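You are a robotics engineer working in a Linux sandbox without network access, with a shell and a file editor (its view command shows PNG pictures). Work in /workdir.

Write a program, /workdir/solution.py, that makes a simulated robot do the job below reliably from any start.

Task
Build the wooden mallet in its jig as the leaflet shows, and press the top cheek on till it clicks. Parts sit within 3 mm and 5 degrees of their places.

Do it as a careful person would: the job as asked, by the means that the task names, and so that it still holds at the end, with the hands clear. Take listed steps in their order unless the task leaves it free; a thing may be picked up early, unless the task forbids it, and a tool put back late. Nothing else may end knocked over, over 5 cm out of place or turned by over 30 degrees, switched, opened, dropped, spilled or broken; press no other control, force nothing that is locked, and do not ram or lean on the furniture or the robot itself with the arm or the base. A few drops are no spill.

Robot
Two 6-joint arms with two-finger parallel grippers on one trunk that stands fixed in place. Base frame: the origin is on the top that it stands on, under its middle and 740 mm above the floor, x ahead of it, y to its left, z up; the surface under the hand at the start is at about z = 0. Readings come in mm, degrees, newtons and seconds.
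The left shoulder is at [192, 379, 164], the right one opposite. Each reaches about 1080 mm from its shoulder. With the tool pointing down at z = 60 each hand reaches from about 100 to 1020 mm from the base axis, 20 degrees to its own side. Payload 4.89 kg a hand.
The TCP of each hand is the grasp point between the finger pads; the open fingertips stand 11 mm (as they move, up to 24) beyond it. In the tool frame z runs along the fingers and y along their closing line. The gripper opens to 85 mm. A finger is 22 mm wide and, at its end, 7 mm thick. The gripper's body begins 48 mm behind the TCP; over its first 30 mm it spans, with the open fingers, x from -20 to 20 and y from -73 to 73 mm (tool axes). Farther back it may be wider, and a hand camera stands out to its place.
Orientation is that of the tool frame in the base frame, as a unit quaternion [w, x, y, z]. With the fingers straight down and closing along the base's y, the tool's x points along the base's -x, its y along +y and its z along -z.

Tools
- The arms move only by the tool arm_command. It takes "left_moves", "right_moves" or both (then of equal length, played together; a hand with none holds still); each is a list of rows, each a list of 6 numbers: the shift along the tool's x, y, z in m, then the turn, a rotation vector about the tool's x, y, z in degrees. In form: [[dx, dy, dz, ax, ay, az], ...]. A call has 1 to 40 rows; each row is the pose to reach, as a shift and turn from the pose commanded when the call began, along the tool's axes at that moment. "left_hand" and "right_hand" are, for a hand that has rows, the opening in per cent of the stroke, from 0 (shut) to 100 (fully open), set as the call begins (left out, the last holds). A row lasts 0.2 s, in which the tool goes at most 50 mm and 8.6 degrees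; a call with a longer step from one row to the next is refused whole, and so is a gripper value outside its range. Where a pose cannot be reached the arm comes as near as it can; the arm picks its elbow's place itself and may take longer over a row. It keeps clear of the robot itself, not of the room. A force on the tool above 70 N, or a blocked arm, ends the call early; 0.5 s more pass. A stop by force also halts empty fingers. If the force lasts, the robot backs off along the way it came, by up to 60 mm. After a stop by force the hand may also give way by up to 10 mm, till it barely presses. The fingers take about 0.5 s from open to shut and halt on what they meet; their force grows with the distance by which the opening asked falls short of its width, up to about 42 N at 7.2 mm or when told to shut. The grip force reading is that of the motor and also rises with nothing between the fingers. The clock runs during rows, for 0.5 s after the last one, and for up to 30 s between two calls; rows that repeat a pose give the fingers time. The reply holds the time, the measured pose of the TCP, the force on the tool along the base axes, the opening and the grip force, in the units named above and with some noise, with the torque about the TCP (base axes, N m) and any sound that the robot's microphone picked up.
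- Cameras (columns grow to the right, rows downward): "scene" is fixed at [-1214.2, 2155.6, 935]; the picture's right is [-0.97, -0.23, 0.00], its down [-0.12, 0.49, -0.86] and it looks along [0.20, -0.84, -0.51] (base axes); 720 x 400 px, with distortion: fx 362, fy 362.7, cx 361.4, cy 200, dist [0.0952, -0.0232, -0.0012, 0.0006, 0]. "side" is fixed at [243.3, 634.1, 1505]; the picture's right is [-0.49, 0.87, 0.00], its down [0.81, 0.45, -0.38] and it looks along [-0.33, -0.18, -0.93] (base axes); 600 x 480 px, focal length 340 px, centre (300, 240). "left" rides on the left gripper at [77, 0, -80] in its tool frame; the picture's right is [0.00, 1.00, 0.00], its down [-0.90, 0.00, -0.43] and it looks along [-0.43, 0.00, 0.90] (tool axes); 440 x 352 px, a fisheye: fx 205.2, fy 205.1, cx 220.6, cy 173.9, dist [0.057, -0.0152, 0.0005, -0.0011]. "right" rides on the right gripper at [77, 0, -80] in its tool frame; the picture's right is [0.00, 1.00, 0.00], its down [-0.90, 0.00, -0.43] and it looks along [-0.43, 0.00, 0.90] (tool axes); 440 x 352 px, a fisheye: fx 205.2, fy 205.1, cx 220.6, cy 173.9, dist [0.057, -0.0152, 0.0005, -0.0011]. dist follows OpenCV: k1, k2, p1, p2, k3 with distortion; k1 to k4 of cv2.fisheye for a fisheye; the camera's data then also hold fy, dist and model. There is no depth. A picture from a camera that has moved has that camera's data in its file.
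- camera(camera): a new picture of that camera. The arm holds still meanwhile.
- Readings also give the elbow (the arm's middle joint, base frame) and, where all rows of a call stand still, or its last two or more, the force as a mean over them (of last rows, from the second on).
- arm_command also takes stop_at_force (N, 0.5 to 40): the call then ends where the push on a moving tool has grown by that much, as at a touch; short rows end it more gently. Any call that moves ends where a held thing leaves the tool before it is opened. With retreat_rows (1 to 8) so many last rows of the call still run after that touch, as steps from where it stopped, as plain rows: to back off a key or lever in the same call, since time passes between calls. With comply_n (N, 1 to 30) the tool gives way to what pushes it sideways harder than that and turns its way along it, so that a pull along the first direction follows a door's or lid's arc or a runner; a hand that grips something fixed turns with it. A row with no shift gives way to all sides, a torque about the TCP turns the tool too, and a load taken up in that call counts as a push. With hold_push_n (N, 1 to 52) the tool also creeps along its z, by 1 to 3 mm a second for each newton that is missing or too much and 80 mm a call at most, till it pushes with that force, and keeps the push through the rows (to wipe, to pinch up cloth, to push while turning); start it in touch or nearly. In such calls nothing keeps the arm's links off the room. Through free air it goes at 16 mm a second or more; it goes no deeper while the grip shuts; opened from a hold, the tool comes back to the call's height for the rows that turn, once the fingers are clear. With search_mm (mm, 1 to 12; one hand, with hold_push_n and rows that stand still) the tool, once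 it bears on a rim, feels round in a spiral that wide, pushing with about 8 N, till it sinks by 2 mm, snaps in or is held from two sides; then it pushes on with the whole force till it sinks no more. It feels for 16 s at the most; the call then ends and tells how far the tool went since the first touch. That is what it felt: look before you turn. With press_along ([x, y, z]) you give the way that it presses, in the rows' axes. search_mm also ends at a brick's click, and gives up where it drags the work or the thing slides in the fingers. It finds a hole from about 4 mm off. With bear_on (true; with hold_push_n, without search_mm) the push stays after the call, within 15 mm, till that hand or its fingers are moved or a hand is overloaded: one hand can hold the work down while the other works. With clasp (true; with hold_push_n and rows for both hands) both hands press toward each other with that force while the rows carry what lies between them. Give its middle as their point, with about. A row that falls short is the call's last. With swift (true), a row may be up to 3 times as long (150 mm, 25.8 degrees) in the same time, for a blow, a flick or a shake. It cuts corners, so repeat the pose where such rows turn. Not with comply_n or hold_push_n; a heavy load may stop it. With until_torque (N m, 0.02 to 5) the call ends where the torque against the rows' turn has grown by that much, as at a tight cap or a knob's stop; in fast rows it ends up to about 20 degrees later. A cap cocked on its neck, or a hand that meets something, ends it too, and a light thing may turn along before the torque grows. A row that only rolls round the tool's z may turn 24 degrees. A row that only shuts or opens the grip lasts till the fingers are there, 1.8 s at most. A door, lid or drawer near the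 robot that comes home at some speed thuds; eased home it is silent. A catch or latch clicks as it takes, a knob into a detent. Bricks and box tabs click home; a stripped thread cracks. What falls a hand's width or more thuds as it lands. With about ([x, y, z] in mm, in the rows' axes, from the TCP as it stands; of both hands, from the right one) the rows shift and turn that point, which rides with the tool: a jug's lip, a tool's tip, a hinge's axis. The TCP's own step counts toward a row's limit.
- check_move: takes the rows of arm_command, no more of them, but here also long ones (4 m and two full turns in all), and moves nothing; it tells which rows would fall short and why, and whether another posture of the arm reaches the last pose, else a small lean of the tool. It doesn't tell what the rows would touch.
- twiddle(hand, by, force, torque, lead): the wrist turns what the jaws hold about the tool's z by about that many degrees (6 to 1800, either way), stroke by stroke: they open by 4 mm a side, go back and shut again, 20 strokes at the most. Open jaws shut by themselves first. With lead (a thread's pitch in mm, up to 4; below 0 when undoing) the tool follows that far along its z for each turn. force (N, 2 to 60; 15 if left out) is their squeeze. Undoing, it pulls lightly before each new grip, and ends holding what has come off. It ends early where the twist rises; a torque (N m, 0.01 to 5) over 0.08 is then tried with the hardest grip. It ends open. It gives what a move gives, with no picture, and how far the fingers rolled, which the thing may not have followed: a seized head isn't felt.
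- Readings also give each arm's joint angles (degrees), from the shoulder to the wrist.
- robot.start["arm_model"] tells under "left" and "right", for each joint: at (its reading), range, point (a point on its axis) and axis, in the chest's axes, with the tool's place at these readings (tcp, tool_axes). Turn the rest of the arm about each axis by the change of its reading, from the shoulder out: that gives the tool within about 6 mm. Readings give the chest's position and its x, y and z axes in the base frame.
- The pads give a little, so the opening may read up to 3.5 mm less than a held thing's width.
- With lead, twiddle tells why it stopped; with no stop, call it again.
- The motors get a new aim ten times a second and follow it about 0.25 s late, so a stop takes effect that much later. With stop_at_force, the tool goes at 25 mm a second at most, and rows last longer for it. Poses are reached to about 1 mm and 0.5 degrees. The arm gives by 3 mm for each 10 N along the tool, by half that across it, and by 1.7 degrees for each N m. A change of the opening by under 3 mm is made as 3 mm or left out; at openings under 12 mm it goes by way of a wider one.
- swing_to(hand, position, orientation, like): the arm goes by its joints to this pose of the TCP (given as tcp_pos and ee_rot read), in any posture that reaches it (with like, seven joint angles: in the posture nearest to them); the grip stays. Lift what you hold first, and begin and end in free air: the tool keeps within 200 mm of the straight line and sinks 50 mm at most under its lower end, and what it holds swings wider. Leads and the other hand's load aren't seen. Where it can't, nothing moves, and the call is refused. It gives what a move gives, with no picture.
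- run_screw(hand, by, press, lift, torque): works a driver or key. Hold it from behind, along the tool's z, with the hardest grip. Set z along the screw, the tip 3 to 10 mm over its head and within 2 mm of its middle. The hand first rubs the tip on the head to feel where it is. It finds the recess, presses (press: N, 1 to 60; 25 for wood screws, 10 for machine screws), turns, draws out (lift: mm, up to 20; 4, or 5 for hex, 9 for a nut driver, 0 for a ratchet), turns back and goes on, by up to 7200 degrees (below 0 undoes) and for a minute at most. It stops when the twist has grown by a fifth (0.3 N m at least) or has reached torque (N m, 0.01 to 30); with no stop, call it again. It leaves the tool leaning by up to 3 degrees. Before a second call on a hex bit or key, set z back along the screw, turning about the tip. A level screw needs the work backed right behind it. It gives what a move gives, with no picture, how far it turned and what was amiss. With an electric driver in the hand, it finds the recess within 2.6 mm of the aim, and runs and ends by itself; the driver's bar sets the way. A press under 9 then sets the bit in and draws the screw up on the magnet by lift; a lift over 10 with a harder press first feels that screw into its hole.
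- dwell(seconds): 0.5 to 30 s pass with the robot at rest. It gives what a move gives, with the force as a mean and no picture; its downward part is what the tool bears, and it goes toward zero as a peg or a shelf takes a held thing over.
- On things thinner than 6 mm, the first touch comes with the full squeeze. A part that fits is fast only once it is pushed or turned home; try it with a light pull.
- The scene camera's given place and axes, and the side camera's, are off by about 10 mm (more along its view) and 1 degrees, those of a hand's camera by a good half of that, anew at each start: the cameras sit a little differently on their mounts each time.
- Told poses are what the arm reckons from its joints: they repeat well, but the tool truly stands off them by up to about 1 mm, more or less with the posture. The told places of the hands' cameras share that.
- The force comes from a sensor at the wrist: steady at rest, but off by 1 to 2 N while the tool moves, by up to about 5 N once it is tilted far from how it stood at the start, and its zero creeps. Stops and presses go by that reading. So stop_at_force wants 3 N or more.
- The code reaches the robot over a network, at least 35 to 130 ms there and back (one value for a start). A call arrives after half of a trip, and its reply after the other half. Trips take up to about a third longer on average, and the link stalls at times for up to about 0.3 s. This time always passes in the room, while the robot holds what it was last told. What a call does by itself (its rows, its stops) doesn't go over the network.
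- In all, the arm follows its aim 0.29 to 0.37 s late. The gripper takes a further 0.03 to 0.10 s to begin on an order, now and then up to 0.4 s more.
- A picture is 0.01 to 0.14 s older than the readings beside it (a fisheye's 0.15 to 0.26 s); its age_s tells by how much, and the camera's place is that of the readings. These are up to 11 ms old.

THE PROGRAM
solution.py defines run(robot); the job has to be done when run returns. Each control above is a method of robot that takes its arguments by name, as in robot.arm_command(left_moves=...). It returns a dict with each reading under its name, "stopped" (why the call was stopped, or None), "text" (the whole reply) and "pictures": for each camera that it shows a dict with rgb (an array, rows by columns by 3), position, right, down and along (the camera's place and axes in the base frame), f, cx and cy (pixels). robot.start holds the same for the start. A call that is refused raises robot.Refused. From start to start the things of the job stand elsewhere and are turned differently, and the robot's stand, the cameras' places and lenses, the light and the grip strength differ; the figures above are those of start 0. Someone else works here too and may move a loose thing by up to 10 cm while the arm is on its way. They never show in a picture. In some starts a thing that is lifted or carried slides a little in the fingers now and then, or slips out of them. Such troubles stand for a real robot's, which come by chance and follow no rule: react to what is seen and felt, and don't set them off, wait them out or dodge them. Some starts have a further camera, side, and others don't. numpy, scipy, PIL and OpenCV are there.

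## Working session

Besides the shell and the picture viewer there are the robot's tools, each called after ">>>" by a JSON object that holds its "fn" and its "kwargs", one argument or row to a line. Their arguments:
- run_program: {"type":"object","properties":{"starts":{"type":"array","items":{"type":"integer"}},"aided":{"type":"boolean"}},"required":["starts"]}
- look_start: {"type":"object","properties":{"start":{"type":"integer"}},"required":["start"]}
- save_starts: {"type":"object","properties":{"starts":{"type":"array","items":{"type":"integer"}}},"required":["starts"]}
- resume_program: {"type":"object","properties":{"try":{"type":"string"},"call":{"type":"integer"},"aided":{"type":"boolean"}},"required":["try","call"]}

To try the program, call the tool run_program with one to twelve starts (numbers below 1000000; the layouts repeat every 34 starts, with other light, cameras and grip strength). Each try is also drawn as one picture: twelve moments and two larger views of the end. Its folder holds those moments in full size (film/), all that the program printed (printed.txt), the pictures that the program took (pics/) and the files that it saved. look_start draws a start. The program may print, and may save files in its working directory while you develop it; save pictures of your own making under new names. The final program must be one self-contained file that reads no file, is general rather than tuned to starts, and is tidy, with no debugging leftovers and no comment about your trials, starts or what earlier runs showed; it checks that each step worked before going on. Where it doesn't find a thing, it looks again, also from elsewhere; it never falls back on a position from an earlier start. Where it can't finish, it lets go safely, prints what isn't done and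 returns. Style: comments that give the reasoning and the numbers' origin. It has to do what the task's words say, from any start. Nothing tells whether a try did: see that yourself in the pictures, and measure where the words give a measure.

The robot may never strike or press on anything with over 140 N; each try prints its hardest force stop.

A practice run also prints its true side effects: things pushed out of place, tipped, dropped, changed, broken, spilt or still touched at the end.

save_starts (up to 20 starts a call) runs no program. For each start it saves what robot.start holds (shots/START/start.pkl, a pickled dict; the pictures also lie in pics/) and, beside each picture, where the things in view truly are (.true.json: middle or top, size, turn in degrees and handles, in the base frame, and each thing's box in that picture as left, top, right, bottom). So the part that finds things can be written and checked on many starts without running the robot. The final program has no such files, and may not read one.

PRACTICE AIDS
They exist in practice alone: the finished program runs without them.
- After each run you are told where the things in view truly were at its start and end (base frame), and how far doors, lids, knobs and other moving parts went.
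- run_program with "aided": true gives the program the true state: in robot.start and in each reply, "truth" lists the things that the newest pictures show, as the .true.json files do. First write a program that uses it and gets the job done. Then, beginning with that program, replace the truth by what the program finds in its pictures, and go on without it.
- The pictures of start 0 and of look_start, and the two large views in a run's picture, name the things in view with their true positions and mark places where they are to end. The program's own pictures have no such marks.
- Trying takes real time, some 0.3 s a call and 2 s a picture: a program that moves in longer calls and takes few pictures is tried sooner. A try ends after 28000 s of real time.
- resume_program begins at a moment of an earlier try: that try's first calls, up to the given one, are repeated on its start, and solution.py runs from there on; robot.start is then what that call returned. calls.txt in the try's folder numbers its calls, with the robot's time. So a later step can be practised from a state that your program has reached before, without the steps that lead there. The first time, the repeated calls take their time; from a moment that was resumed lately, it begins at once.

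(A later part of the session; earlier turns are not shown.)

>>> {"fn": "run_program", "kwargs": {
  "starts": [74,71,73,76,79,81,84,86],
  "aided": true
}}

```text
start 74: the program ran to its end; ended at 891 s after 449 calls; force stops 0; side effects: none; picture: runs/021_start74/film.png
truly, at the start (base frame, mm): pegged mallet cheek middle [100.0, 657.0, 25.0], turned 7.0 degrees; mallet core block middle [292.0, 789.0, 10.0], turned 32.0 degrees; mallet core block middle [386.0, 204.0, 10.0], turned -117.0 degrees; mallet handle middle [437.0, 470.0, 9.0], turned 85.0 degrees; smooth mallet cheek middle [263.0, 193.0, 10.0], turned -103.0 degrees; new sanding sleeve middle [260.0, 75.0, 38.0], turned -90.0 degrees; spindle knob middle [290.0, -245.0, 166.0], turned -90.0 degrees; drum washer middle [290.0, -245.0, 149.0], turned -90.0 degrees; mallet leaflet middle [605.0, 391.0, 133.0], turned -84.0 degrees; sander leaflet middle [599.0, -245.0, 133.0], turned -90.0 degrees; worn sanding sleeve middle [290.0, -245.0, 106.0], turned -90.0 degrees
truly, at the end (base frame, mm): pegged mallet cheek middle [273.0, 565.0, 37.0], turned 90.0 degrees; mallet core block middle [312.0, 565.0, 41.0], turned -90.0 degrees; mallet core block middle [233.0, 566.0, 41.0], turned -90.0 degrees; mallet handle middle [272.0, 451.0, 40.0], turned -90.0 degrees; smooth mallet cheek middle [273.0, 565.0, 60.0], turned -90.0 degrees; spindle knob middle [290.0, -245.0, 166.0], turned -90.0 degrees; drum washer middle [290.0, -245.0, 149.0], turned -90.0 degrees; worn sanding sleeve middle [290.0, -245.0, 106.0], turned -90.0 degrees; sander leaflet middle [599.0, -245.0, 133.0], turned -90.0 degrees; spindle sanding machine middle [291.0, -245.0, 85.0], turned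 -90.0 degrees; mallet leaflet middle [605.0, 391.0, 133.0], turned -84.0 degrees
The mallet is built, and its top cheek has clicked.

start 71: the program ran to its end; ended at 953 s after 458 calls; force stops 0; side effects: none; picture: runs/021_start71/film.png
truly, at the start (base frame, mm): pegged mallet cheek middle [176.0, 697.0, 25.0], turned -111.0 degrees; mallet core block middle [454.0, 608.0, 10.0], turned -1.0 degrees; mallet core block middle [400.0, 80.0, 10.0], turned -118.0 degrees; mallet handle middle [410.0, 372.0, 9.0], turned -102.0 degrees; smooth mallet cheek middle [244.0, 93.0, 10.0], turned -100.0 degrees; new sanding sleeve middle [260.0, -25.0, 38.0], turned -90.0 degrees; mallet leaflet middle [624.0, 443.0, 133.0], turned -93.0 degrees; spindle knob middle [290.0, -345.0, 166.0], turned -90.0 degrees; sander leaflet middle [599.0, -345.0, 133.0], turned -90.0 degrees
truly, at the end (base frame, mm): pegged mallet cheek middle [273.0, 466.0, 37.0], turned -90.0 degrees; mallet core block middle [312.0, 466.0, 41.0], turned -89.0 degrees; mallet core block middle [233.0, 466.0, 41.0], turned -90.0 degrees; mallet handle middle [271.0, 352.0, 40.0], turned -90.0 degrees; smooth mallet cheek middle [273.0, 466.0, 60.0], turned -90.0 degrees; spindle knob middle [290.0, -345.0, 166.0], turned -90.0 degrees; drum washer middle [290.0, -345.0, 149.0], turned -90.0 degrees; mallet leaflet middle [624.0, 443.0, 133.0], turned -93.0 degrees; worn sanding sleeve middle [290.0, -345.0, 106.0], turned -90.0 degrees; sander leaflet middle [599.0, -345.0, 133.0], turned -90.0 degrees; spindle sanding machine middle [291.0, -345.0, 85.0], turned -90.0 degrees
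near block: the arm did not get to its goal (stopped in row 4 (left hand): the held thing left the tool; the commanded pose is now the measured one)
top cheek: it did not come up
The mallet is built, and its top cheek has clicked.

start 73: the program ran to its end; ended at 1255 s after 603 calls; force stops 0; side effects: none; picture: runs/021_start73/film.png
truly, at the start (base frame, mm): pegged mallet cheek middle [63.0, 638.0, 25.0], turned 97.0 degrees; mallet core block middle [325.0, 735.0, 10.0], turned -59.0 degrees; mallet core block middle [417.0, 224.0, 10.0], turned -118.0 degrees; mallet handle middle [438.0, 450.0, 9.0], turned -94.0 degrees; smooth mallet cheek middle [293.0, 210.0, 10.0], turned 13.0 degrees; new sanding sleeve middle [260.0, 75.0, 38.0], turned -90.0 degrees; mallet leaflet middle [592.0, 408.0, 133.0], turned -91.0 degrees; spindle knob middle [290.0, -245.0, 166.0], turned -90.0 degrees; drum washer middle [290.0, -245.0, 149.0], turned -90.0 degrees; sander leaflet middle [599.0, -245.0, 133.0], turned -90.0 degrees; worn sanding sleeve middle [290.0, -245.0, 106.0], turned -90.0 degrees; spindle sanding machine middle [291.0, -245.0, 85.0], turned -90.0 degrees
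truly, at the end (base frame, mm): pegged mallet cheek middle [273.0, 565.0, 37.0], turned -90.0 degrees; mallet core block middle [312.0, 565.0, 41.0], turned -90.0 degrees; mallet core block middle [233.0, 565.0, 41.0], turned -90.0 degrees; mallet handle middle [272.0, 454.0, 40.0], turned -90.0 degrees; smooth mallet cheek middle [273.0, 565.0, 60.0], turned -90.0 degrees; spindle knob middle [290.0, -245.0, 166.0], turned -90.0 degrees; drum washer middle [290.0, -245.0, 149.0], turned -90.0 degrees; worn sanding sleeve middle [290.0, -245.0, 106.0], turned -90.0 degrees; sander leaflet middle [599.0, -245.0, 133.0], turned -90.0 degrees; mallet leaflet middle [592.0, 408.0, 133.0], turned -91.0 degrees; spindle sanding machine middle [291.0, -245.0, 85.0], turned -90.0 degrees
pegged cheek: it did not come up
pegged cheek: the arm did not get to its goal (stopped in row 4 (left hand): the held thing left the tool; the commanded pose is now the measured one)
The mallet is built, and its top cheek has clicked.

start 76: the program ran to its end; ended at 1038 s after 504 calls; force stops 0; side effects: none; picture: runs/021_start76/film.png
truly, at the start (base frame, mm): pegged mallet cheek middle [181.0, 680.0, 25.0], turned 172.0 degrees; mallet core block middle [403.0, 591.0, 10.0], turned -11.0 degrees; mallet core block middle [404.0, 116.0, 10.0], turned -105.0 degrees; mallet handle middle [437.0, 387.0, 9.0], turned -93.0 degrees; smooth mallet cheek middle [276.0, 102.0, 10.0], turned -162.0 degrees; mallet leaflet middle [615.0, 318.0, 133.0], turned -87.0 degrees; new sanding sleeve middle [260.0, -25.0, 38.0], turned -90.0 degrees
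truly, at the end (base frame, mm): pegged mallet cheek middle [272.0, 466.0, 37.0], turned 90.0 degrees; mallet core block middle [311.0, 466.0, 41.0], turned -90.0 degrees; mallet core block middle [233.0, 466.0, 41.0], turned -90.0 degrees; mallet handle middle [272.0, 353.0, 40.0], turned -90.0 degrees; smooth mallet cheek middle [272.0, 466.0, 60.0], turned -90.0 degrees; spindle knob middle [290.0, -345.0, 166.0], turned -90.0 degrees; drum washer middle [290.0, -345.0, 149.0], turned -90.0 degrees; worn sanding sleeve middle [290.0, -345.0, 106.0], turned -90.0 degrees; sander leaflet middle [599.0, -345.0, 133.0], turned -90.0 degrees; mallet leaflet middle [618.0, 317.0, 133.0], turned -88.0 degrees; spindle sanding machine middle [291.0, -345.0, 85.0], turned -90.0 degrees
The mallet is built, and its top cheek has clicked.

start 79: the program ran to its end; ended at 1084 s after 537 calls; force stops 0; side effects: none; picture: runs/021_start79/film.png
truly, at the start (base frame, mm): pegged mallet cheek middle [201.0, 642.0, 25.0], turned 152.0 degrees; mallet core block middle [325.0, 550.0, 10.0], turned 22.0 degrees; mallet core block middle [422.0, 46.0, 10.0], turned -130.0 degrees; mallet handle middle [416.0, 322.0, 9.0], turned -84.0 degrees; smooth mallet cheek middle [222.0, 49.0, 10.0], turned -134.0 degrees; mallet leaflet middle [620.0, 306.0, 133.0], turned -91.0 degrees; new sanding sleeve middle [260.0, -75.0, 38.0], turned -90.0 degrees
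truly, at the end (base frame, mm): pegged mallet cheek middle [273.0, 415.0, 37.0], turned 90.0 degrees; mallet core block middle [312.0, 415.0, 41.0], turned -91.0 degrees; mallet core block middle [233.0, 416.0, 41.0], turned -90.0 degrees; mallet handle middle [272.0, 302.0, 40.0], turned -90.0 degrees; smooth mallet cheek middle [273.0, 415.0, 60.0], turned -90.0 degrees; spindle knob middle [290.0, -395.0, 166.0], turned -90.0 degrees; drum washer middle [290.0, -395.0, 149.0], turned -90.0 degrees; worn sanding sleeve middle [290.0, -395.0, 106.0], turned -90.0 degrees; sander leaflet middle [599.0, -395.0, 133.0], turned -90.0 degrees; mallet leaflet middle [620.0, 306.0, 133.0], turned -91.0 degrees; spindle sanding machine middle [291.0, -395.0, 85.0], turned -90.0 degrees
near block: the arm did not get to its goal (stopped in row 7 (left hand): the held thing left the tool; the commanded pose is now the measured one)
handle: it did not come up
handle: it did not come up
The mallet is built, and its top cheek has clicked.

start 81: the program ran to its end; ended at 782 s after 393 calls; force stops 0; side effects: none; picture: runs/021_start81/film.png
truly, at the start (base frame, mm): pegged mallet cheek middle [258.0, 713.0, 25.0], turned 50.0 degrees; mallet core block middle [408.0, 641.0, 10.0], turned -18.0 degrees; mallet core block middle [299.0, 240.0, 10.0], turned -66.0 degrees; mallet handle middle [419.0, 439.0, 9.0], turned -92.0 degrees; smooth mallet cheek middle [134.0, 175.0, 10.0], turned 177.0 degrees; spindle knob middle [290.0, -245.0, 166.0], turned -90.0 degrees; new sanding sleeve middle [260.0, 75.0, 38.0], turned -90.0 degrees; drum washer middle [290.0, -245.0, 149.0], turned -90.0 degrees; worn sanding sleeve middle [290.0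, -245.0, 106.0], turned -90.0 degrees; spindle sanding machine middle [291.0, -245.0, 85.0], turned -90.0 degrees; sander leaflet middle [599.0, -245.0, 133.0], turned -90.0 degrees
truly, at the end (base frame, mm): pegged mallet cheek middle [273.0, 566.0, 37.0], turned -90.0 degrees; mallet core block middle [312.0, 566.0, 41.0], turned -91.0 degrees; mallet core block middle [233.0, 566.0, 41.0], turned -90.0 degrees; mallet handle middle [272.0, 452.0, 40.0], turned -90.0 degrees; smooth mallet cheek middle [273.0, 566.0, 60.0], turned 90.0 degrees; spindle knob middle [290.0, -245.0, 166.0], turned -90.0 degrees; drum washer middle [290.0, -245.0, 149.0], turned -90.0 degrees; mallet leaflet middle [573.0, 412.0, 133.0], turned -94.0 degrees; worn sanding sleeve middle [290.0, -245.0, 106.0], turned -90.0 degrees; sander leaflet middle [599.0, -245.0, 133.0], turned -90.0 degrees; spindle sanding machine middle [291.0, -245.0, 85.0], turned -90.0 degrees
top cheek: neither hand can get at it
top cheek: neither hand can get at it
The mallet is built, and its top cheek has clicked.

start 84: the program ran to its end; ended at 772 s after 329 calls; force stops 0; side effects: none; picture: runs/021_start84/film.png
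truly, at the start (base frame, mm): pegged mallet cheek middle [209.0, 628.0, 25.0], turned 170.0 degrees; mallet core block middle [489.0, 635.0, 10.0], turned 153.0 degrees; mallet core block middle [393.0, 86.0, 10.0], turned -96.0 degrees; mallet handle middle [401.0, 373.0, 9.0], turned -92.0 degrees; smooth mallet cheek middle [233.0, 109.0, 10.0], turned -23.0 degrees; new sanding sleeve middle [260.0, -25.0, 38.0], turned -90.0 degrees; mallet leaflet middle [573.0, 342.0, 133.0], turned -81.0 degrees; spindle knob middle [290.0, -345.0, 166.0], turned -90.0 degrees; drum washer middle [290.0, -345.0, 149.0], turned -90.0 degrees
truly, at the end (base frame, mm): pegged mallet cheek middle [273.0, 465.0, 37.0], turned -90.0 degrees; mallet core block middle [312.0, 465.0, 41.0], turned -90.0 degrees; mallet core block middle [452.0, 423.0, 28.0], turned 143.0 degrees; mallet handle middle [401.0, 373.0, 9.0], turned -92.0 degrees; smooth mallet cheek middle [233.0, 109.0, 10.0], turned -23.0 degrees; mallet leaflet middle [574.0, 342.0, 133.0], turned -82.0 degrees; spindle knob middle [290.0, -345.0, 166.0], turned -90.0 degrees; drum washer middle [290.0, -345.0, 149.0], turned -90.0 degrees; worn sanding sleeve middle [290.0, -345.0, 106.0], turned -90.0 degrees; sander leaflet middle [599.0, -345.0, 133.0], turned -90.0 degrees; spindle sanding machine middle [291.0, -345.0, 85.0], turned -90.0 degrees; new sanding sleeve middle [260.0, -25.0, 38.0], turned -90.0 degrees
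far block: the arm did not get to its goal (stopped in row 5 (left hand): the held thing left the tool; the commanded pose is now the measured one)
near block: neither hand can get at it
near block: neither hand can get at it
near block: neither hand can get at it
near block: neither hand can get at it
near block: neither hand can get at it
near block: neither hand can get at it
near block: neither hand can get at it
near block: neither hand can get at it
near block: neither hand can get at it
near block: neither hand can get at it
near block: neither hand can get at it
near block: neither hand can get at it
near block: neither hand can get at it
near block: neither hand can get at it
near block: neither hand can get at it
near block: neither hand can get at it
near block: neither hand can get at it
near block: neither hand can get at it
Not done: the near block would not go in.  Parts not built in: near block, handle, top cheek.

start 86: the program ran to its end; ended at 989 s after 466 calls; force stops 0; side effects: none; picture: runs/021_start86/film.png
truly, at the start (base frame, mm): pegged mallet cheek middle [88.0, 697.0, 25.0], turned -154.0 degrees; mallet core block middle [296.0, 841.0, 10.0], turned 88.0 degrees; mallet core block middle [322.0, 162.0, 10.0], turned -95.0 degrees; mallet handle middle [401.0, 542.0, 9.0], turned -94.0 degrees; smooth mallet cheek middle [84.0, 223.0, 10.0], turned 180.0 degrees; new sanding sleeve middle [260.0, 75.0, 38.0], turned -90.0 degrees; spindle knob middle [290.0, -245.0, 166.0], turned -90.0 degrees; drum washer middle [290.0, -245.0, 149.0], turned -90.0 degrees; worn sanding sleeve middle [290.0, -245.0, 106.0], turned -90.0 degrees; spindle sanding machine middle [291.0, -245.0, 85.0], turned -90.0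 degrees; mallet leaflet middle [592.0, 363.0, 133.0], turned -97.0 degrees
truly, at the end (base frame, mm): pegged mallet cheek middle [272.0, 565.0, 37.0], turned 90.0 degrees; mallet core block middle [311.0, 565.0, 41.0], turned -90.0 degrees; mallet core block middle [233.0, 565.0, 41.0], turned -91.0 degrees; mallet handle middle [272.0, 452.0, 40.0], turned -90.0 degrees; smooth mallet cheek middle [272.0, 565.0, 60.0], turned 90.0 degrees; spindle knob middle [290.0, -245.0, 166.0], turned -90.0 degrees; drum washer middle [290.0, -245.0, 149.0], turned -90.0 degrees; worn sanding sleeve middle [290.0, -245.0, 106.0], turned -90.0 degrees; sander leaflet middle [599.0, -245.0, 133.0], turned -90.0 degrees; spindle sanding machine middle [291.0, -245.0, 85.0], turned -90.0 degrees; mallet leaflet middle [592.0, 363.0, 133.0], turned -97.0 degrees
far block: the fingers shut to 0 mm
The mallet is built, and its top cheek has clicked.
```

```bash
cd /workdir && ls && ls src && wc -l src/* && cat mk.sh && ls runs | tail -30
```

```text
__pycache__
ba0.py
ba1.py
c0.npy
cam.py
dev.py
dims.py
ed.py
kin.py
leaf.npy
lg.sh
lib.py
m1.png
m2.png
m3.png
mk.sh
mont.py
ortho.py
pics
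py
runs
shots
solution.py
src
src_v1
start0
t1.py
t2.py
t3.py
t4.py
t5.py
t6.py
t7.py
t8.py
t9.py
tab.py
truth.py
a_head.py
b_kin.py
c_shapes.py
d_vision.py
e_bench.py
f_grips.py
g_arm.py
h_find.py
i_build.py
t_survey.py
z_dev.py
zz_drop.py
    56 src/a_head.py
   117 src/b_kin.py
   200 src/c_shapes.py
   430 src/d_vision.py
   188 src/e_bench.py
   153 src/f_grips.py
    79 src/g_arm.py
   233 src/h_find.py
   402 src/i_build.py
    31 src/t_survey.py
    36 src/z_dev.py
    44 src/zz_drop.py
  1969 total
#!/bin/bash
# mk.sh -> development build; mk.sh final -> without the development lines; mk.sh drop -> with forced falls
cd /workdir
if [ "$1" = final ]; then cat src/[a-s]_*.py | grep -v '# DEV$' > solution.py
elif [ "$1" = drop ]; then cat src/[a-s]_*.py src/z_dev.py src/zz_drop.py > solution.py
else cat src/[a-s]_*.py src/z_dev.py > solution.py; fi
python3 -m py_compile solution.py && wc -l solution.py
018_start46
018_start47
018_start50
018_start51
018_start52
018_start54
018_start55
018_start57
019_start68
019_start69
019_start75
019_start80
019_start85
019_start88
020_start69
020_start70
020_start72
020_start74
020_start77
020_start78
020_start82
020_start83
021_start71
021_start73
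021_start74
021_start76
021_start79
021_start81
021_start84
021_start86
```

```bash
cd /workdir && cat src/a_head.py src/b_kin.py src/c_shapes.py
```

```text
"""Builds the wooden mallet in its jig."""
import dataclasses
import itertools

import cv2
import numpy as np
from scipy.ndimage import gaussian_filter1d
from scipy.sparse.csgraph import dijkstra
from scipy.spatial.transform import Rotation

UP = np.array([0.0, 0.0, 1.0])


class Setback(Exception):
    """A step has gone wrong, but may be tried again after a fresh look."""


class Failure(Exception):
    """The job cannot be finished."""


def unit(v):
    return v / np.maximum(np.linalg.norm(v, axis=-1, keepdims=True), 1e-9)


def wrap(degrees, period=360.0):
    return (degrees + period / 2) % period - period / 2


def frame(x=0.0, y=0.0, z=0.0, yaw=0.0):
    """A level 4 x 4 frame."""
    return nudge([x, y, z, 0.0, 0.0, yaw])


def nudge(step):
    """The frame that a shift (mm) and a rotation vector (degrees) lead to."""
    result = np.eye(4)
    result[:3, :3] = cv2.Rodrigues(np.radians(np.asarray(step[3:], float)))[0]
    result[:3, 3] = step[:3]
    return result


def apply(transform, points):
    return np.asarray(points, float) @ transform[:3, :3].T + transform[:3, 3]


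def heading(transform):
    """The turn of a frame about the vertical, read from its y axis."""
    return np.degrees(np.arctan2(-transform[0, 1], transform[1, 1]))


def lean(transform):
    """How far a frame's z axis is off the vertical."""
    return np.degrees(np.arccos(np.clip(transform[2, 2], -1, 1)))


# ---------------------------------------------------------------------------
# The arms
#
# A tool pose is (x, y, z, yaw, tilt, roll).  With a tilt the wrist leans towards
# the direction `yaw`, and the camera, on the other side, rises.  The roll is
# the slope of the closing line; only a part that lies aslant needs one.

# Link sizes in mm, from robot.start["arm_model"]; the arms are mirror images.
ARM_BASE = {"left": np.array([60.0, 420.0, 164.0]), "right": np.array([60.0, -420.0, 164.0])}
UPPER_ARM, FOREARM, WRIST_ASIDE, WRIST_AHEAD, WRIST_TO_TCP = 425.0, 392.0, 134.0, 100.0, 242.0
MAST = (np.zeros(3), np.array([0.0, 0.0, 1200.0]), 45.0)  # the post between the arms
MARGIN = 40.0  # the gap between these links' capsules from which on check_move has no objection


def tool_frames(poses):
    poses = np.asarray(poses, float)
    yaw, tilt, roll = np.radians(poses[..., 3]), np.radians(poses[..., 4:5]), np.radians(poses[..., 5:])
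    ahead = np.stack([np.cos(yaw), np.sin(yaw), 0 * yaw], -1)
    closing = np.cos(roll) * np.cross(UP, ahead) + np.sin(roll) * UP
    along = -np.cos(tilt) * np.cross(ahead, closing) - np.sin(tilt) * ahead
    result = np.zeros(poses.shape[:-1] + (4, 4))
    result[..., :3, :] = np.stack([np.cross(closing, along), closing, along, poses[..., :3]], -1)
    result[..., 3, 3] = 1
    return result


def tool_pose(transform):
    across, closing, along = transform[2, :3]
    return np.r_[transform[:3, 3], heading(transform), np.degrees([np.arctan2(across, -along), np.arcsin(closing)])]


def raised(poses, mm):
    """Poses higher up in the plane of the pads, which is straight up unless the hand is rolled."""
    upward = -tool_frames(poses * [1, 1, 1, 1, 0, 1])[..., :3, 2]
    return poses + np.asarray(mm)[..., None] * np.concatenate([upward, 0 * upward], -1)


def between(start, end, mm=12.0, degrees=4.0):
    """Evenly spaced poses after the start, up to the end."""
    count = max(1.0, np.linalg.norm(end[:3] - start[:3]) / mm, np.linalg.norm(end[3:] - start[3:]) / degrees)
    return np.linspace(start, end, 1 + int(np.ceil(count)))[1:]


def fingertip(width):
    """How far the fingertips stand beyond the TCP, as felt on the bench."""
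    return np.interp(width, [17, 29, 42, 58, 68, 85], [24.4, 23.9, 22.4, 20.0, 17.0, 11.1])


def distance(points, capsule):
    """The least distance, over the points' first axis, to the skin of a capsule (end, end, radius)."""
    start, end, radius = capsule
    axis = end - start
    along = np.clip(((points - start) * axis).sum(-1) / (axis * axis).sum(-1), 0, 1)
    return np.linalg.norm(points - start - along[..., None] * axis, axis=-1).min(0, initial=1000) - radius


def gap(capsule, other):
    return distance(np.linspace(capsule[0], capsule[1], 9), other) - capsule[2]


class Posture:
    """Elbow-up inverse kinematics of one arm for many tool poses, with capsules round its links."""

    def __init__(self, side, poses):
        self.tools = tool_frames(np.atleast_2d(poses))
        tcp, across, closing, along = (self.tools[:, :3, k] for k in (3, 0, 1, 2))
        hand = 1.0 if side == "right" else -1.0
        base = ARM_BASE[side]
        wrist3 = tcp - WRIST_TO_TCP * along
        out = wrist3 - base
        radius = np.hypot(out[:, 0], out[:, 1])
        bearing = np.arctan2(out[:, 1], out[:, 0]) - hand * np.arcsin(np.minimum(WRIST_ASIDE / radius, 1))
        ahead = np.stack([np.cos(bearing), np.sin(bearing), 0 * bearing], -1)
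        aside = hand * np.cross(UP, ahead)
        link = hand * unit(np.cross(along, aside))
        wrist2 = wrist3 - WRIST_AHEAD * link
        wrist1 = wrist2 - 127 * aside
        forward, rise = ((wrist1 - base) * ahead).sum(-1), wrist1[:, 2] - base[2]
        cosine = (forward ** 2 + rise ** 2 - UPPER_ARM ** 2 - FOREARM ** 2) / (2 * UPPER_ARM * FOREARM)
        bend = np.arccos(np.clip(cosine, -1, 1))
        lift = np.arctan2(forward, rise) - np.arctan2(FOREARM * np.sin(bend), UPPER_ARM + FOREARM * np.cos(bend))
        upper = np.sin(lift)[:, None] * ahead + np.cos(lift)[:, None] * UP
        elbow = base + 7 * aside + UPPER_ARM * upper
        roll = np.degrees(np.arctan2((np.cross(-link, across) * along).sum(-1), -(link * across).sum(-1)))
        self.bearing = wrap(np.degrees(bearing))
        fold = np.degrees(np.arccos((along * aside).sum(-1)))
        # Degrees to spare in the joints' ranges, less a few.  A nearly straight elbow or wrist is left out too,
        # and so is a wrist folded so far (148 degrees) that the hand meets the forearm.
        self.slack = np.min([radius - WRIST_ASIDE - 20, 166 - abs(self.bearing), 168 - abs(roll), np.degrees(lift) + 90,
                             np.degrees(bend) - 20, 161 - np.degrees(bend), fold - 25, 140 - fold], 0)
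        centre = np.broadcast_to(base, tcp.shape)
        self.trunk = [(centre - 164 * UP, centre + 20 * UP, 60),
                      (base + 38 * aside, base + 158 * aside, 60),
                      (base + 138 * aside, base + 138 * aside + 400 * upper, 50)]
        self.forearm = [(elbow + 20 * aside, elbow + 140 * aside, 55), (elbow, wrist1, 38)]
        self.wrist = [(wrist1 - 20 * aside, wrist1 + 120 * aside, 40),
                      (wrist2 - 10 * link, wrist2 + 110 * link, 40),
                      (wrist3 - 20 * along, wrist3 + 100 * along, 40)]
        self.hand = [(tcp - 142 * along, tcp - 52 * along, 22),
                     (tcp - 65 * along - 40 * closing, tcp - 65 * along + 40 * closing, 22),
                     (tcp - 42 * closing, tcp + 42 * closing, 2),
                     (tcp + 77 * across - 100 * along, tcp + 47 * across - 105 * along, 7)]
        self.links = self.trunk + self.forearm + self.wrist + self.hand

    def clearance(self, others, load):
        """How far each pose keeps from the robot itself.

        The robot knows nothing of the load (points in the tool frame), for which 22 mm count as the full margin.
        A joint's slack is counted in, a degree as 4 mm.
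        """
        gaps = [gap(a, b) for a in self.wrist + self.hand for b in self.trunk]
        gaps += [gap(a, b) - 10 for a in self.links[1:] for b in others]
        gaps += [distance(self.place(load).swapaxes(0, 1), b) + MARGIN - 22 for b in self.trunk]
        return np.min([*gaps, MARGIN + 4 * self.slack], 0)

    def place(self, points):
        return points @ self.tools[:, :3, :3].transpose(0, 2, 1) + self.tools[:, None, :3, 3]
# ---------------------------------------------------------------------------
# The parts and the jig
#
# Sizes in mm, measured in calibrated close views.  Each frame has its origin
# on the underside and, once the part is built in, the jig's axes: x along the
# mallet's head, y from the handle towards the head.

THICK = 19.0  # every part is cut from the same board
BOARD_TOP = 12.0
PEGS = [(x, y) for x in (-45.0, 45.0) for y in (-14.0, 14.0)]
PEG_RADIUS, PEG_TOP = 4.0, 49.0

# Weights of red, green and blue under which a surface is brighter than its surroundings.
REDDISH = (1.3, -0.8, 0.0)
RED_ON_GREEN = (1.2, -1.2, 0.0)
PALE = (0.4, 0.3, 0.1)
DARK = (-0.6, -0.2, 0.0)


def rectangle(x0, x1, y0, y1):
    x0, x1, y0, y1 = min(x0, x1), max(x0, x1), min(y0, y1), max(y0, y1)
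    return [(x0, y0), (x1, y0), (x1, y1), (x0, y1)]


class Slab:
    """An upright convex prism; its corners run anticlockwise."""

    def __init__(self, corners, low, high, tint=PALE, creased=True):
        self.corners, self.low, self.high = np.array(corners, float), low, high
        self.tint, self.creased = tint, creased
        along = unit(np.roll(self.corners, -1, 0) - self.corners)
        self.sides = np.c_[along[:, 1], -along[:, 0], np.zeros(len(along))]
        self.normals = np.vstack([self.sides, UP, -UP])
        self.offsets = np.r_[(self.sides[:, :2] * self.corners).sum(1), high, -low]

    def depth(self, points):
        """How far inside the points lie; negative outside."""
        return (self.offsets - points @ self.normals.T).min(-1)

    def hides(self, points, eye, grow):
        """Whether the sight lines from the points to the eye cross the slab, grown by so much."""
        room = self.offsets + grow - points @ self.normals.T
        rate = (eye - points) @ self.normals.T
        crossing = room / np.where(abs(rate) < 1e-9, 1e-9, rate)
        enter = np.where(rate <= -1e-9, crossing, 0).max(-1)
        leave = np.where(rate > -1e-9, crossing, 1).min(-1)
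        return enter < leave


class Shape:
    """Slabs, round holes (x, y, z) in their faces, and pegs, with sample points along their edges.

    A very pale thing looks bigger than it is, by `glare` pixels all round.
    """

    def __init__(self, slabs, holes=(), pegs=(), spacing=3.0, glare=0.0):
        self.slabs, self.holes, self.pegs, self.glare = slabs, np.reshape(holes, (-1, 3)), pegs, glare
        self.top = slabs[0].high
        rows = []
        for slab in slabs:
            for start, end, side in zip(slab.corners, np.roll(slab.corners, -1, 0), slab.sides):
                length = np.linalg.norm(end - start)
                count = max(1, int(length / spacing))
                for share in (1.5 + (np.arange(count) + 0.5) / count * (length - 3)) / length:
                    point = np.r_[start + share * (end - start), slab.high]
                    if all(other.depth(point + 0.5 * side - 0.5 * UP) < 0 for other in slabs):
                        rows.append([*point, *side, *slab.tint, slab.high - slab.low, slab.creased])
        rows = np.array(rows)
        self.rim, self.outward, self.tint = rows[:, :3], rows[:, 3:6], rows[:, 6:9]
        self.wall, self.creased = rows[:, 9], rows[:, 10] > 0
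        corners = cv2.convexHull(np.vstack([slab.corners for slab in slabs]).astype(np.float32))[:, 0]
        self.corners = np.c_[corners, np.zeros(len(corners))]
        self.middle = (self.corners.min(0) + self.corners.max(0) + self.top * UP) / 2
        turn = np.linspace(0, 2 * np.pi, 16, endpoint=False)
        self.ring = np.c_[np.cos(turn), np.sin(turn), 0 * turn]
        self.posts = [Slab(np.add(peg, PEG_RADIUS * self.ring[::2, :2]), THICK, PEG_TOP) for peg in pegs]
        self.solids = slabs + self.posts

    def edges(self, eye, focal, fine, upended):
        """The edges that face the eye: (points, tangents, outward directions, tints, weights).

        Outlines are always there; the creases between face and side are added for fine work.
        """
        rows = []

        def add(points, outward, tint, weight=1.0, tangents=None):
            tangents = np.cross(UP, outward) if tangents is None else tangents
            rows.append([*np.broadcast_arrays(points, tangents, outward, tint), np.full(len(points), weight)])

        near, far = self.rim, self.rim - self.wall[:, None] * UP
        if eye[2] < self.top / 2:
            near, far = far, near
        sight = eye - near
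        # How wide the side face looks, in pixels.  A narrow one blurs its two edges together.
        wide = focal * self.wall * (sight * self.outward).sum(1) / (sight * sight).sum(1)
        hidden, plain = wide < 0.6, wide > (3.0 if fine else 0.6)
        add(near[hidden], self.outward[hidden], self.tint[hidden])
        # An edge that rests on something lies in its own shadow, and counts less.
        add(far[plain], self.outward[plain], self.tint[plain], 0.35 if fine and not upended else 1)
        for corner in self.corners if upended else ():
            add(corner + np.arange(2, THICK, 3)[:, None] * UP, unit(corner), PALE, tangents=UP)
        if fine:
            for creases, weight in ((plain & self.creased, 1.0), (~plain & ~hidden & self.creased, 0.3)):
                add(near[creases], self.outward[creases], PALE, weight * (0.5 if upended else 1))
            for hole in self.holes:
                if hole[2] == near[0, 2] and abs(unit(eye - hole)[2]) > 0.4:
                    add(hole + PEG_RADIUS * self.ring, self.ring, DARK)
            for peg in self.pegs:
                foot = np.r_[peg, 0.0]
                towards = unit((eye - foot) * [1, 1, 0])
                grazing = PEG_RADIUS / max(np.hypot(*(eye - foot)[:2]), PEG_RADIUS)
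                tip = self.ring[self.ring @ towards < grazing]  # the rim under the 1 mm chamfer
                add(foot + (PEG_TOP - 1) * UP + 0.97 * PEG_RADIUS * tip, tip, PALE)
                for sign in (-1, 1) if grazing < 0.5 else ():
                    side = grazing * towards + sign * np.sqrt(1 - grazing ** 2) * np.cross(UP, towards)
                    heights = np.arange(THICK + 6, PEG_TOP - 2, 3.0)[:, None]
                    add(foot + PEG_RADIUS * side + heights * UP, side, PALE, tangents=UP)
        return [np.concatenate(column) for column in zip(*rows)]

    def skeleton(self):
        """A few points on each of a part's twelve edges, from its middle, and the normals of the faces that meet there."""
        rows = [(corner + THICK / 2 * UP, np.sign(corner) * [1, 0, 0], np.sign(corner) * [0, 1, 0]) for corner in self.corners]
        for way in np.unique(np.rint(self.outward), axis=0):
            along = np.flatnonzero(self.outward @ way > 0.9)
            count = 2 + min(len(along) // 12, 3)
            for index in along[((np.arange(count) + 0.5) / count * len(along)).astype(int)]:
                rows += [(self.rim[index], UP, self.outward[index]), (self.rim[index] - THICK * UP, -UP, self.outward[index])]
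        spots, faces, sides = np.array(rows).transpose(1, 0, 2)
        return spots - self.middle, faces, sides


def core_block(sign):
    """The block for the end of the head at sign * x.  Its inner face slopes by 5 degrees."""
    corners = [(sign * x, y) for x, y in [(-31.8, -29), (20, -29), (20, 29), (-26.7, 29)]]
    return Shape([Slab(corners[::sign], 0, THICK, REDDISH)], holes=[(0, y, z) for y in (-14, 14) for z in (0, THICK)])


def handle_shape():
    """A dovetail at the head's end (+y), a waist, and a grip with a hanging hole.

    These are the sizes of its top face, which chamfers make about 1 mm smaller all round than the 300 mm handle.
    """
    half_widths = [(-148.7, 16.4), (-92, 16.3), (45, 12.6), (84, 12.6), (148.7, 18.1)]
    slabs = [Slab([(-w0, y0), (w0, y0), (w1, y1), (-w1, y1)], 0, THICK, (0.9, -0.1, 0.0))
             for (y0, w0), (y1, w1) in zip(half_widths, half_widths[1:])]
    return Shape(slabs, holes=[(0, -135, 0), (0, -135, THICK)], spacing=5.0, glare=0.5)


def jig_shape():
    """The board, the four corner stops round the head, and the saddle for the handle."""
    slabs = [Slab(rectangle(-82, 82, -275, 54), 0, BOARD_TOP, RED_ON_GREEN, creased=False)]
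    for sx in (-1, 1):
        for sy in (-1, 1):
            slabs.append(Slab(rectangle(sx * 65.6, sx * 77.5, sy * 14, sy * 41.5), BOARD_TOP, 19.6, creased=False))
            slabs.append(Slab(rectangle(sx * 42, sx * 65.6, sy * 29.6, sy * 41.5), BOARD_TOP, 19.6, creased=False))
        slabs.append(Slab(rectangle(sx * 18.5, sx * 32, -245, -215), BOARD_TOP, 38.6, creased=False))
    slabs.append(Slab(rectangle(-18.5, 18.5, -245, -215), BOARD_TOP, BOARD_TOP + THICK, creased=False))
    return Shape(slabs, spacing=5.0)


CHEEK = Slab(rectangle(-65, 65, -29, 29), 0, THICK, REDDISH)
SHAPES = {
    "jig": jig_shape(),
    "pegged cheek": Shape([CHEEK], pegs=PEGS),
    "far block": core_block(1),
    "near block": core_block(-1),
    "handle": handle_shape(),
    "top cheek": Shape([CHEEK], holes=[(x, y, 0) for x, y in PEGS]),
}


class Body:
    """A part or the jig, with its frame in the base frame."""

    def __init__(self, name, pose):
        self.name, self.shape, self.pose = name, SHAPES[name], pose

    @property
    def place(self):
        return self.pose[:3, 3]

    @property
    def centre(self):
        return apply(self.pose, self.shape.middle)

    @property
    def upended(self):
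        """Whether it stands on an edge, more or less, rather than lies on a face."""
        return 50 < lean(self.pose) < 130

    def twins(self):
        """The part turned about its middle in the ways that leave its outline almost the same."""
        spins = (0, 90, 180, 270) if "block" in self.name else (0, 180)
        middle = frame(*self.shape.middle)
        twins = [Body(self.name, self.pose @ middle @ nudge([0, 0, 0, 0, flip, 0]) @ frame(yaw=spin) @ np.linalg.inv(middle))
                 for flip in (0, 180) for spin in spins]
        # The handle is the same either way up.
        return [twin for twin in twins if self.name != "handle" or lean(twin.pose) <= 90]
```

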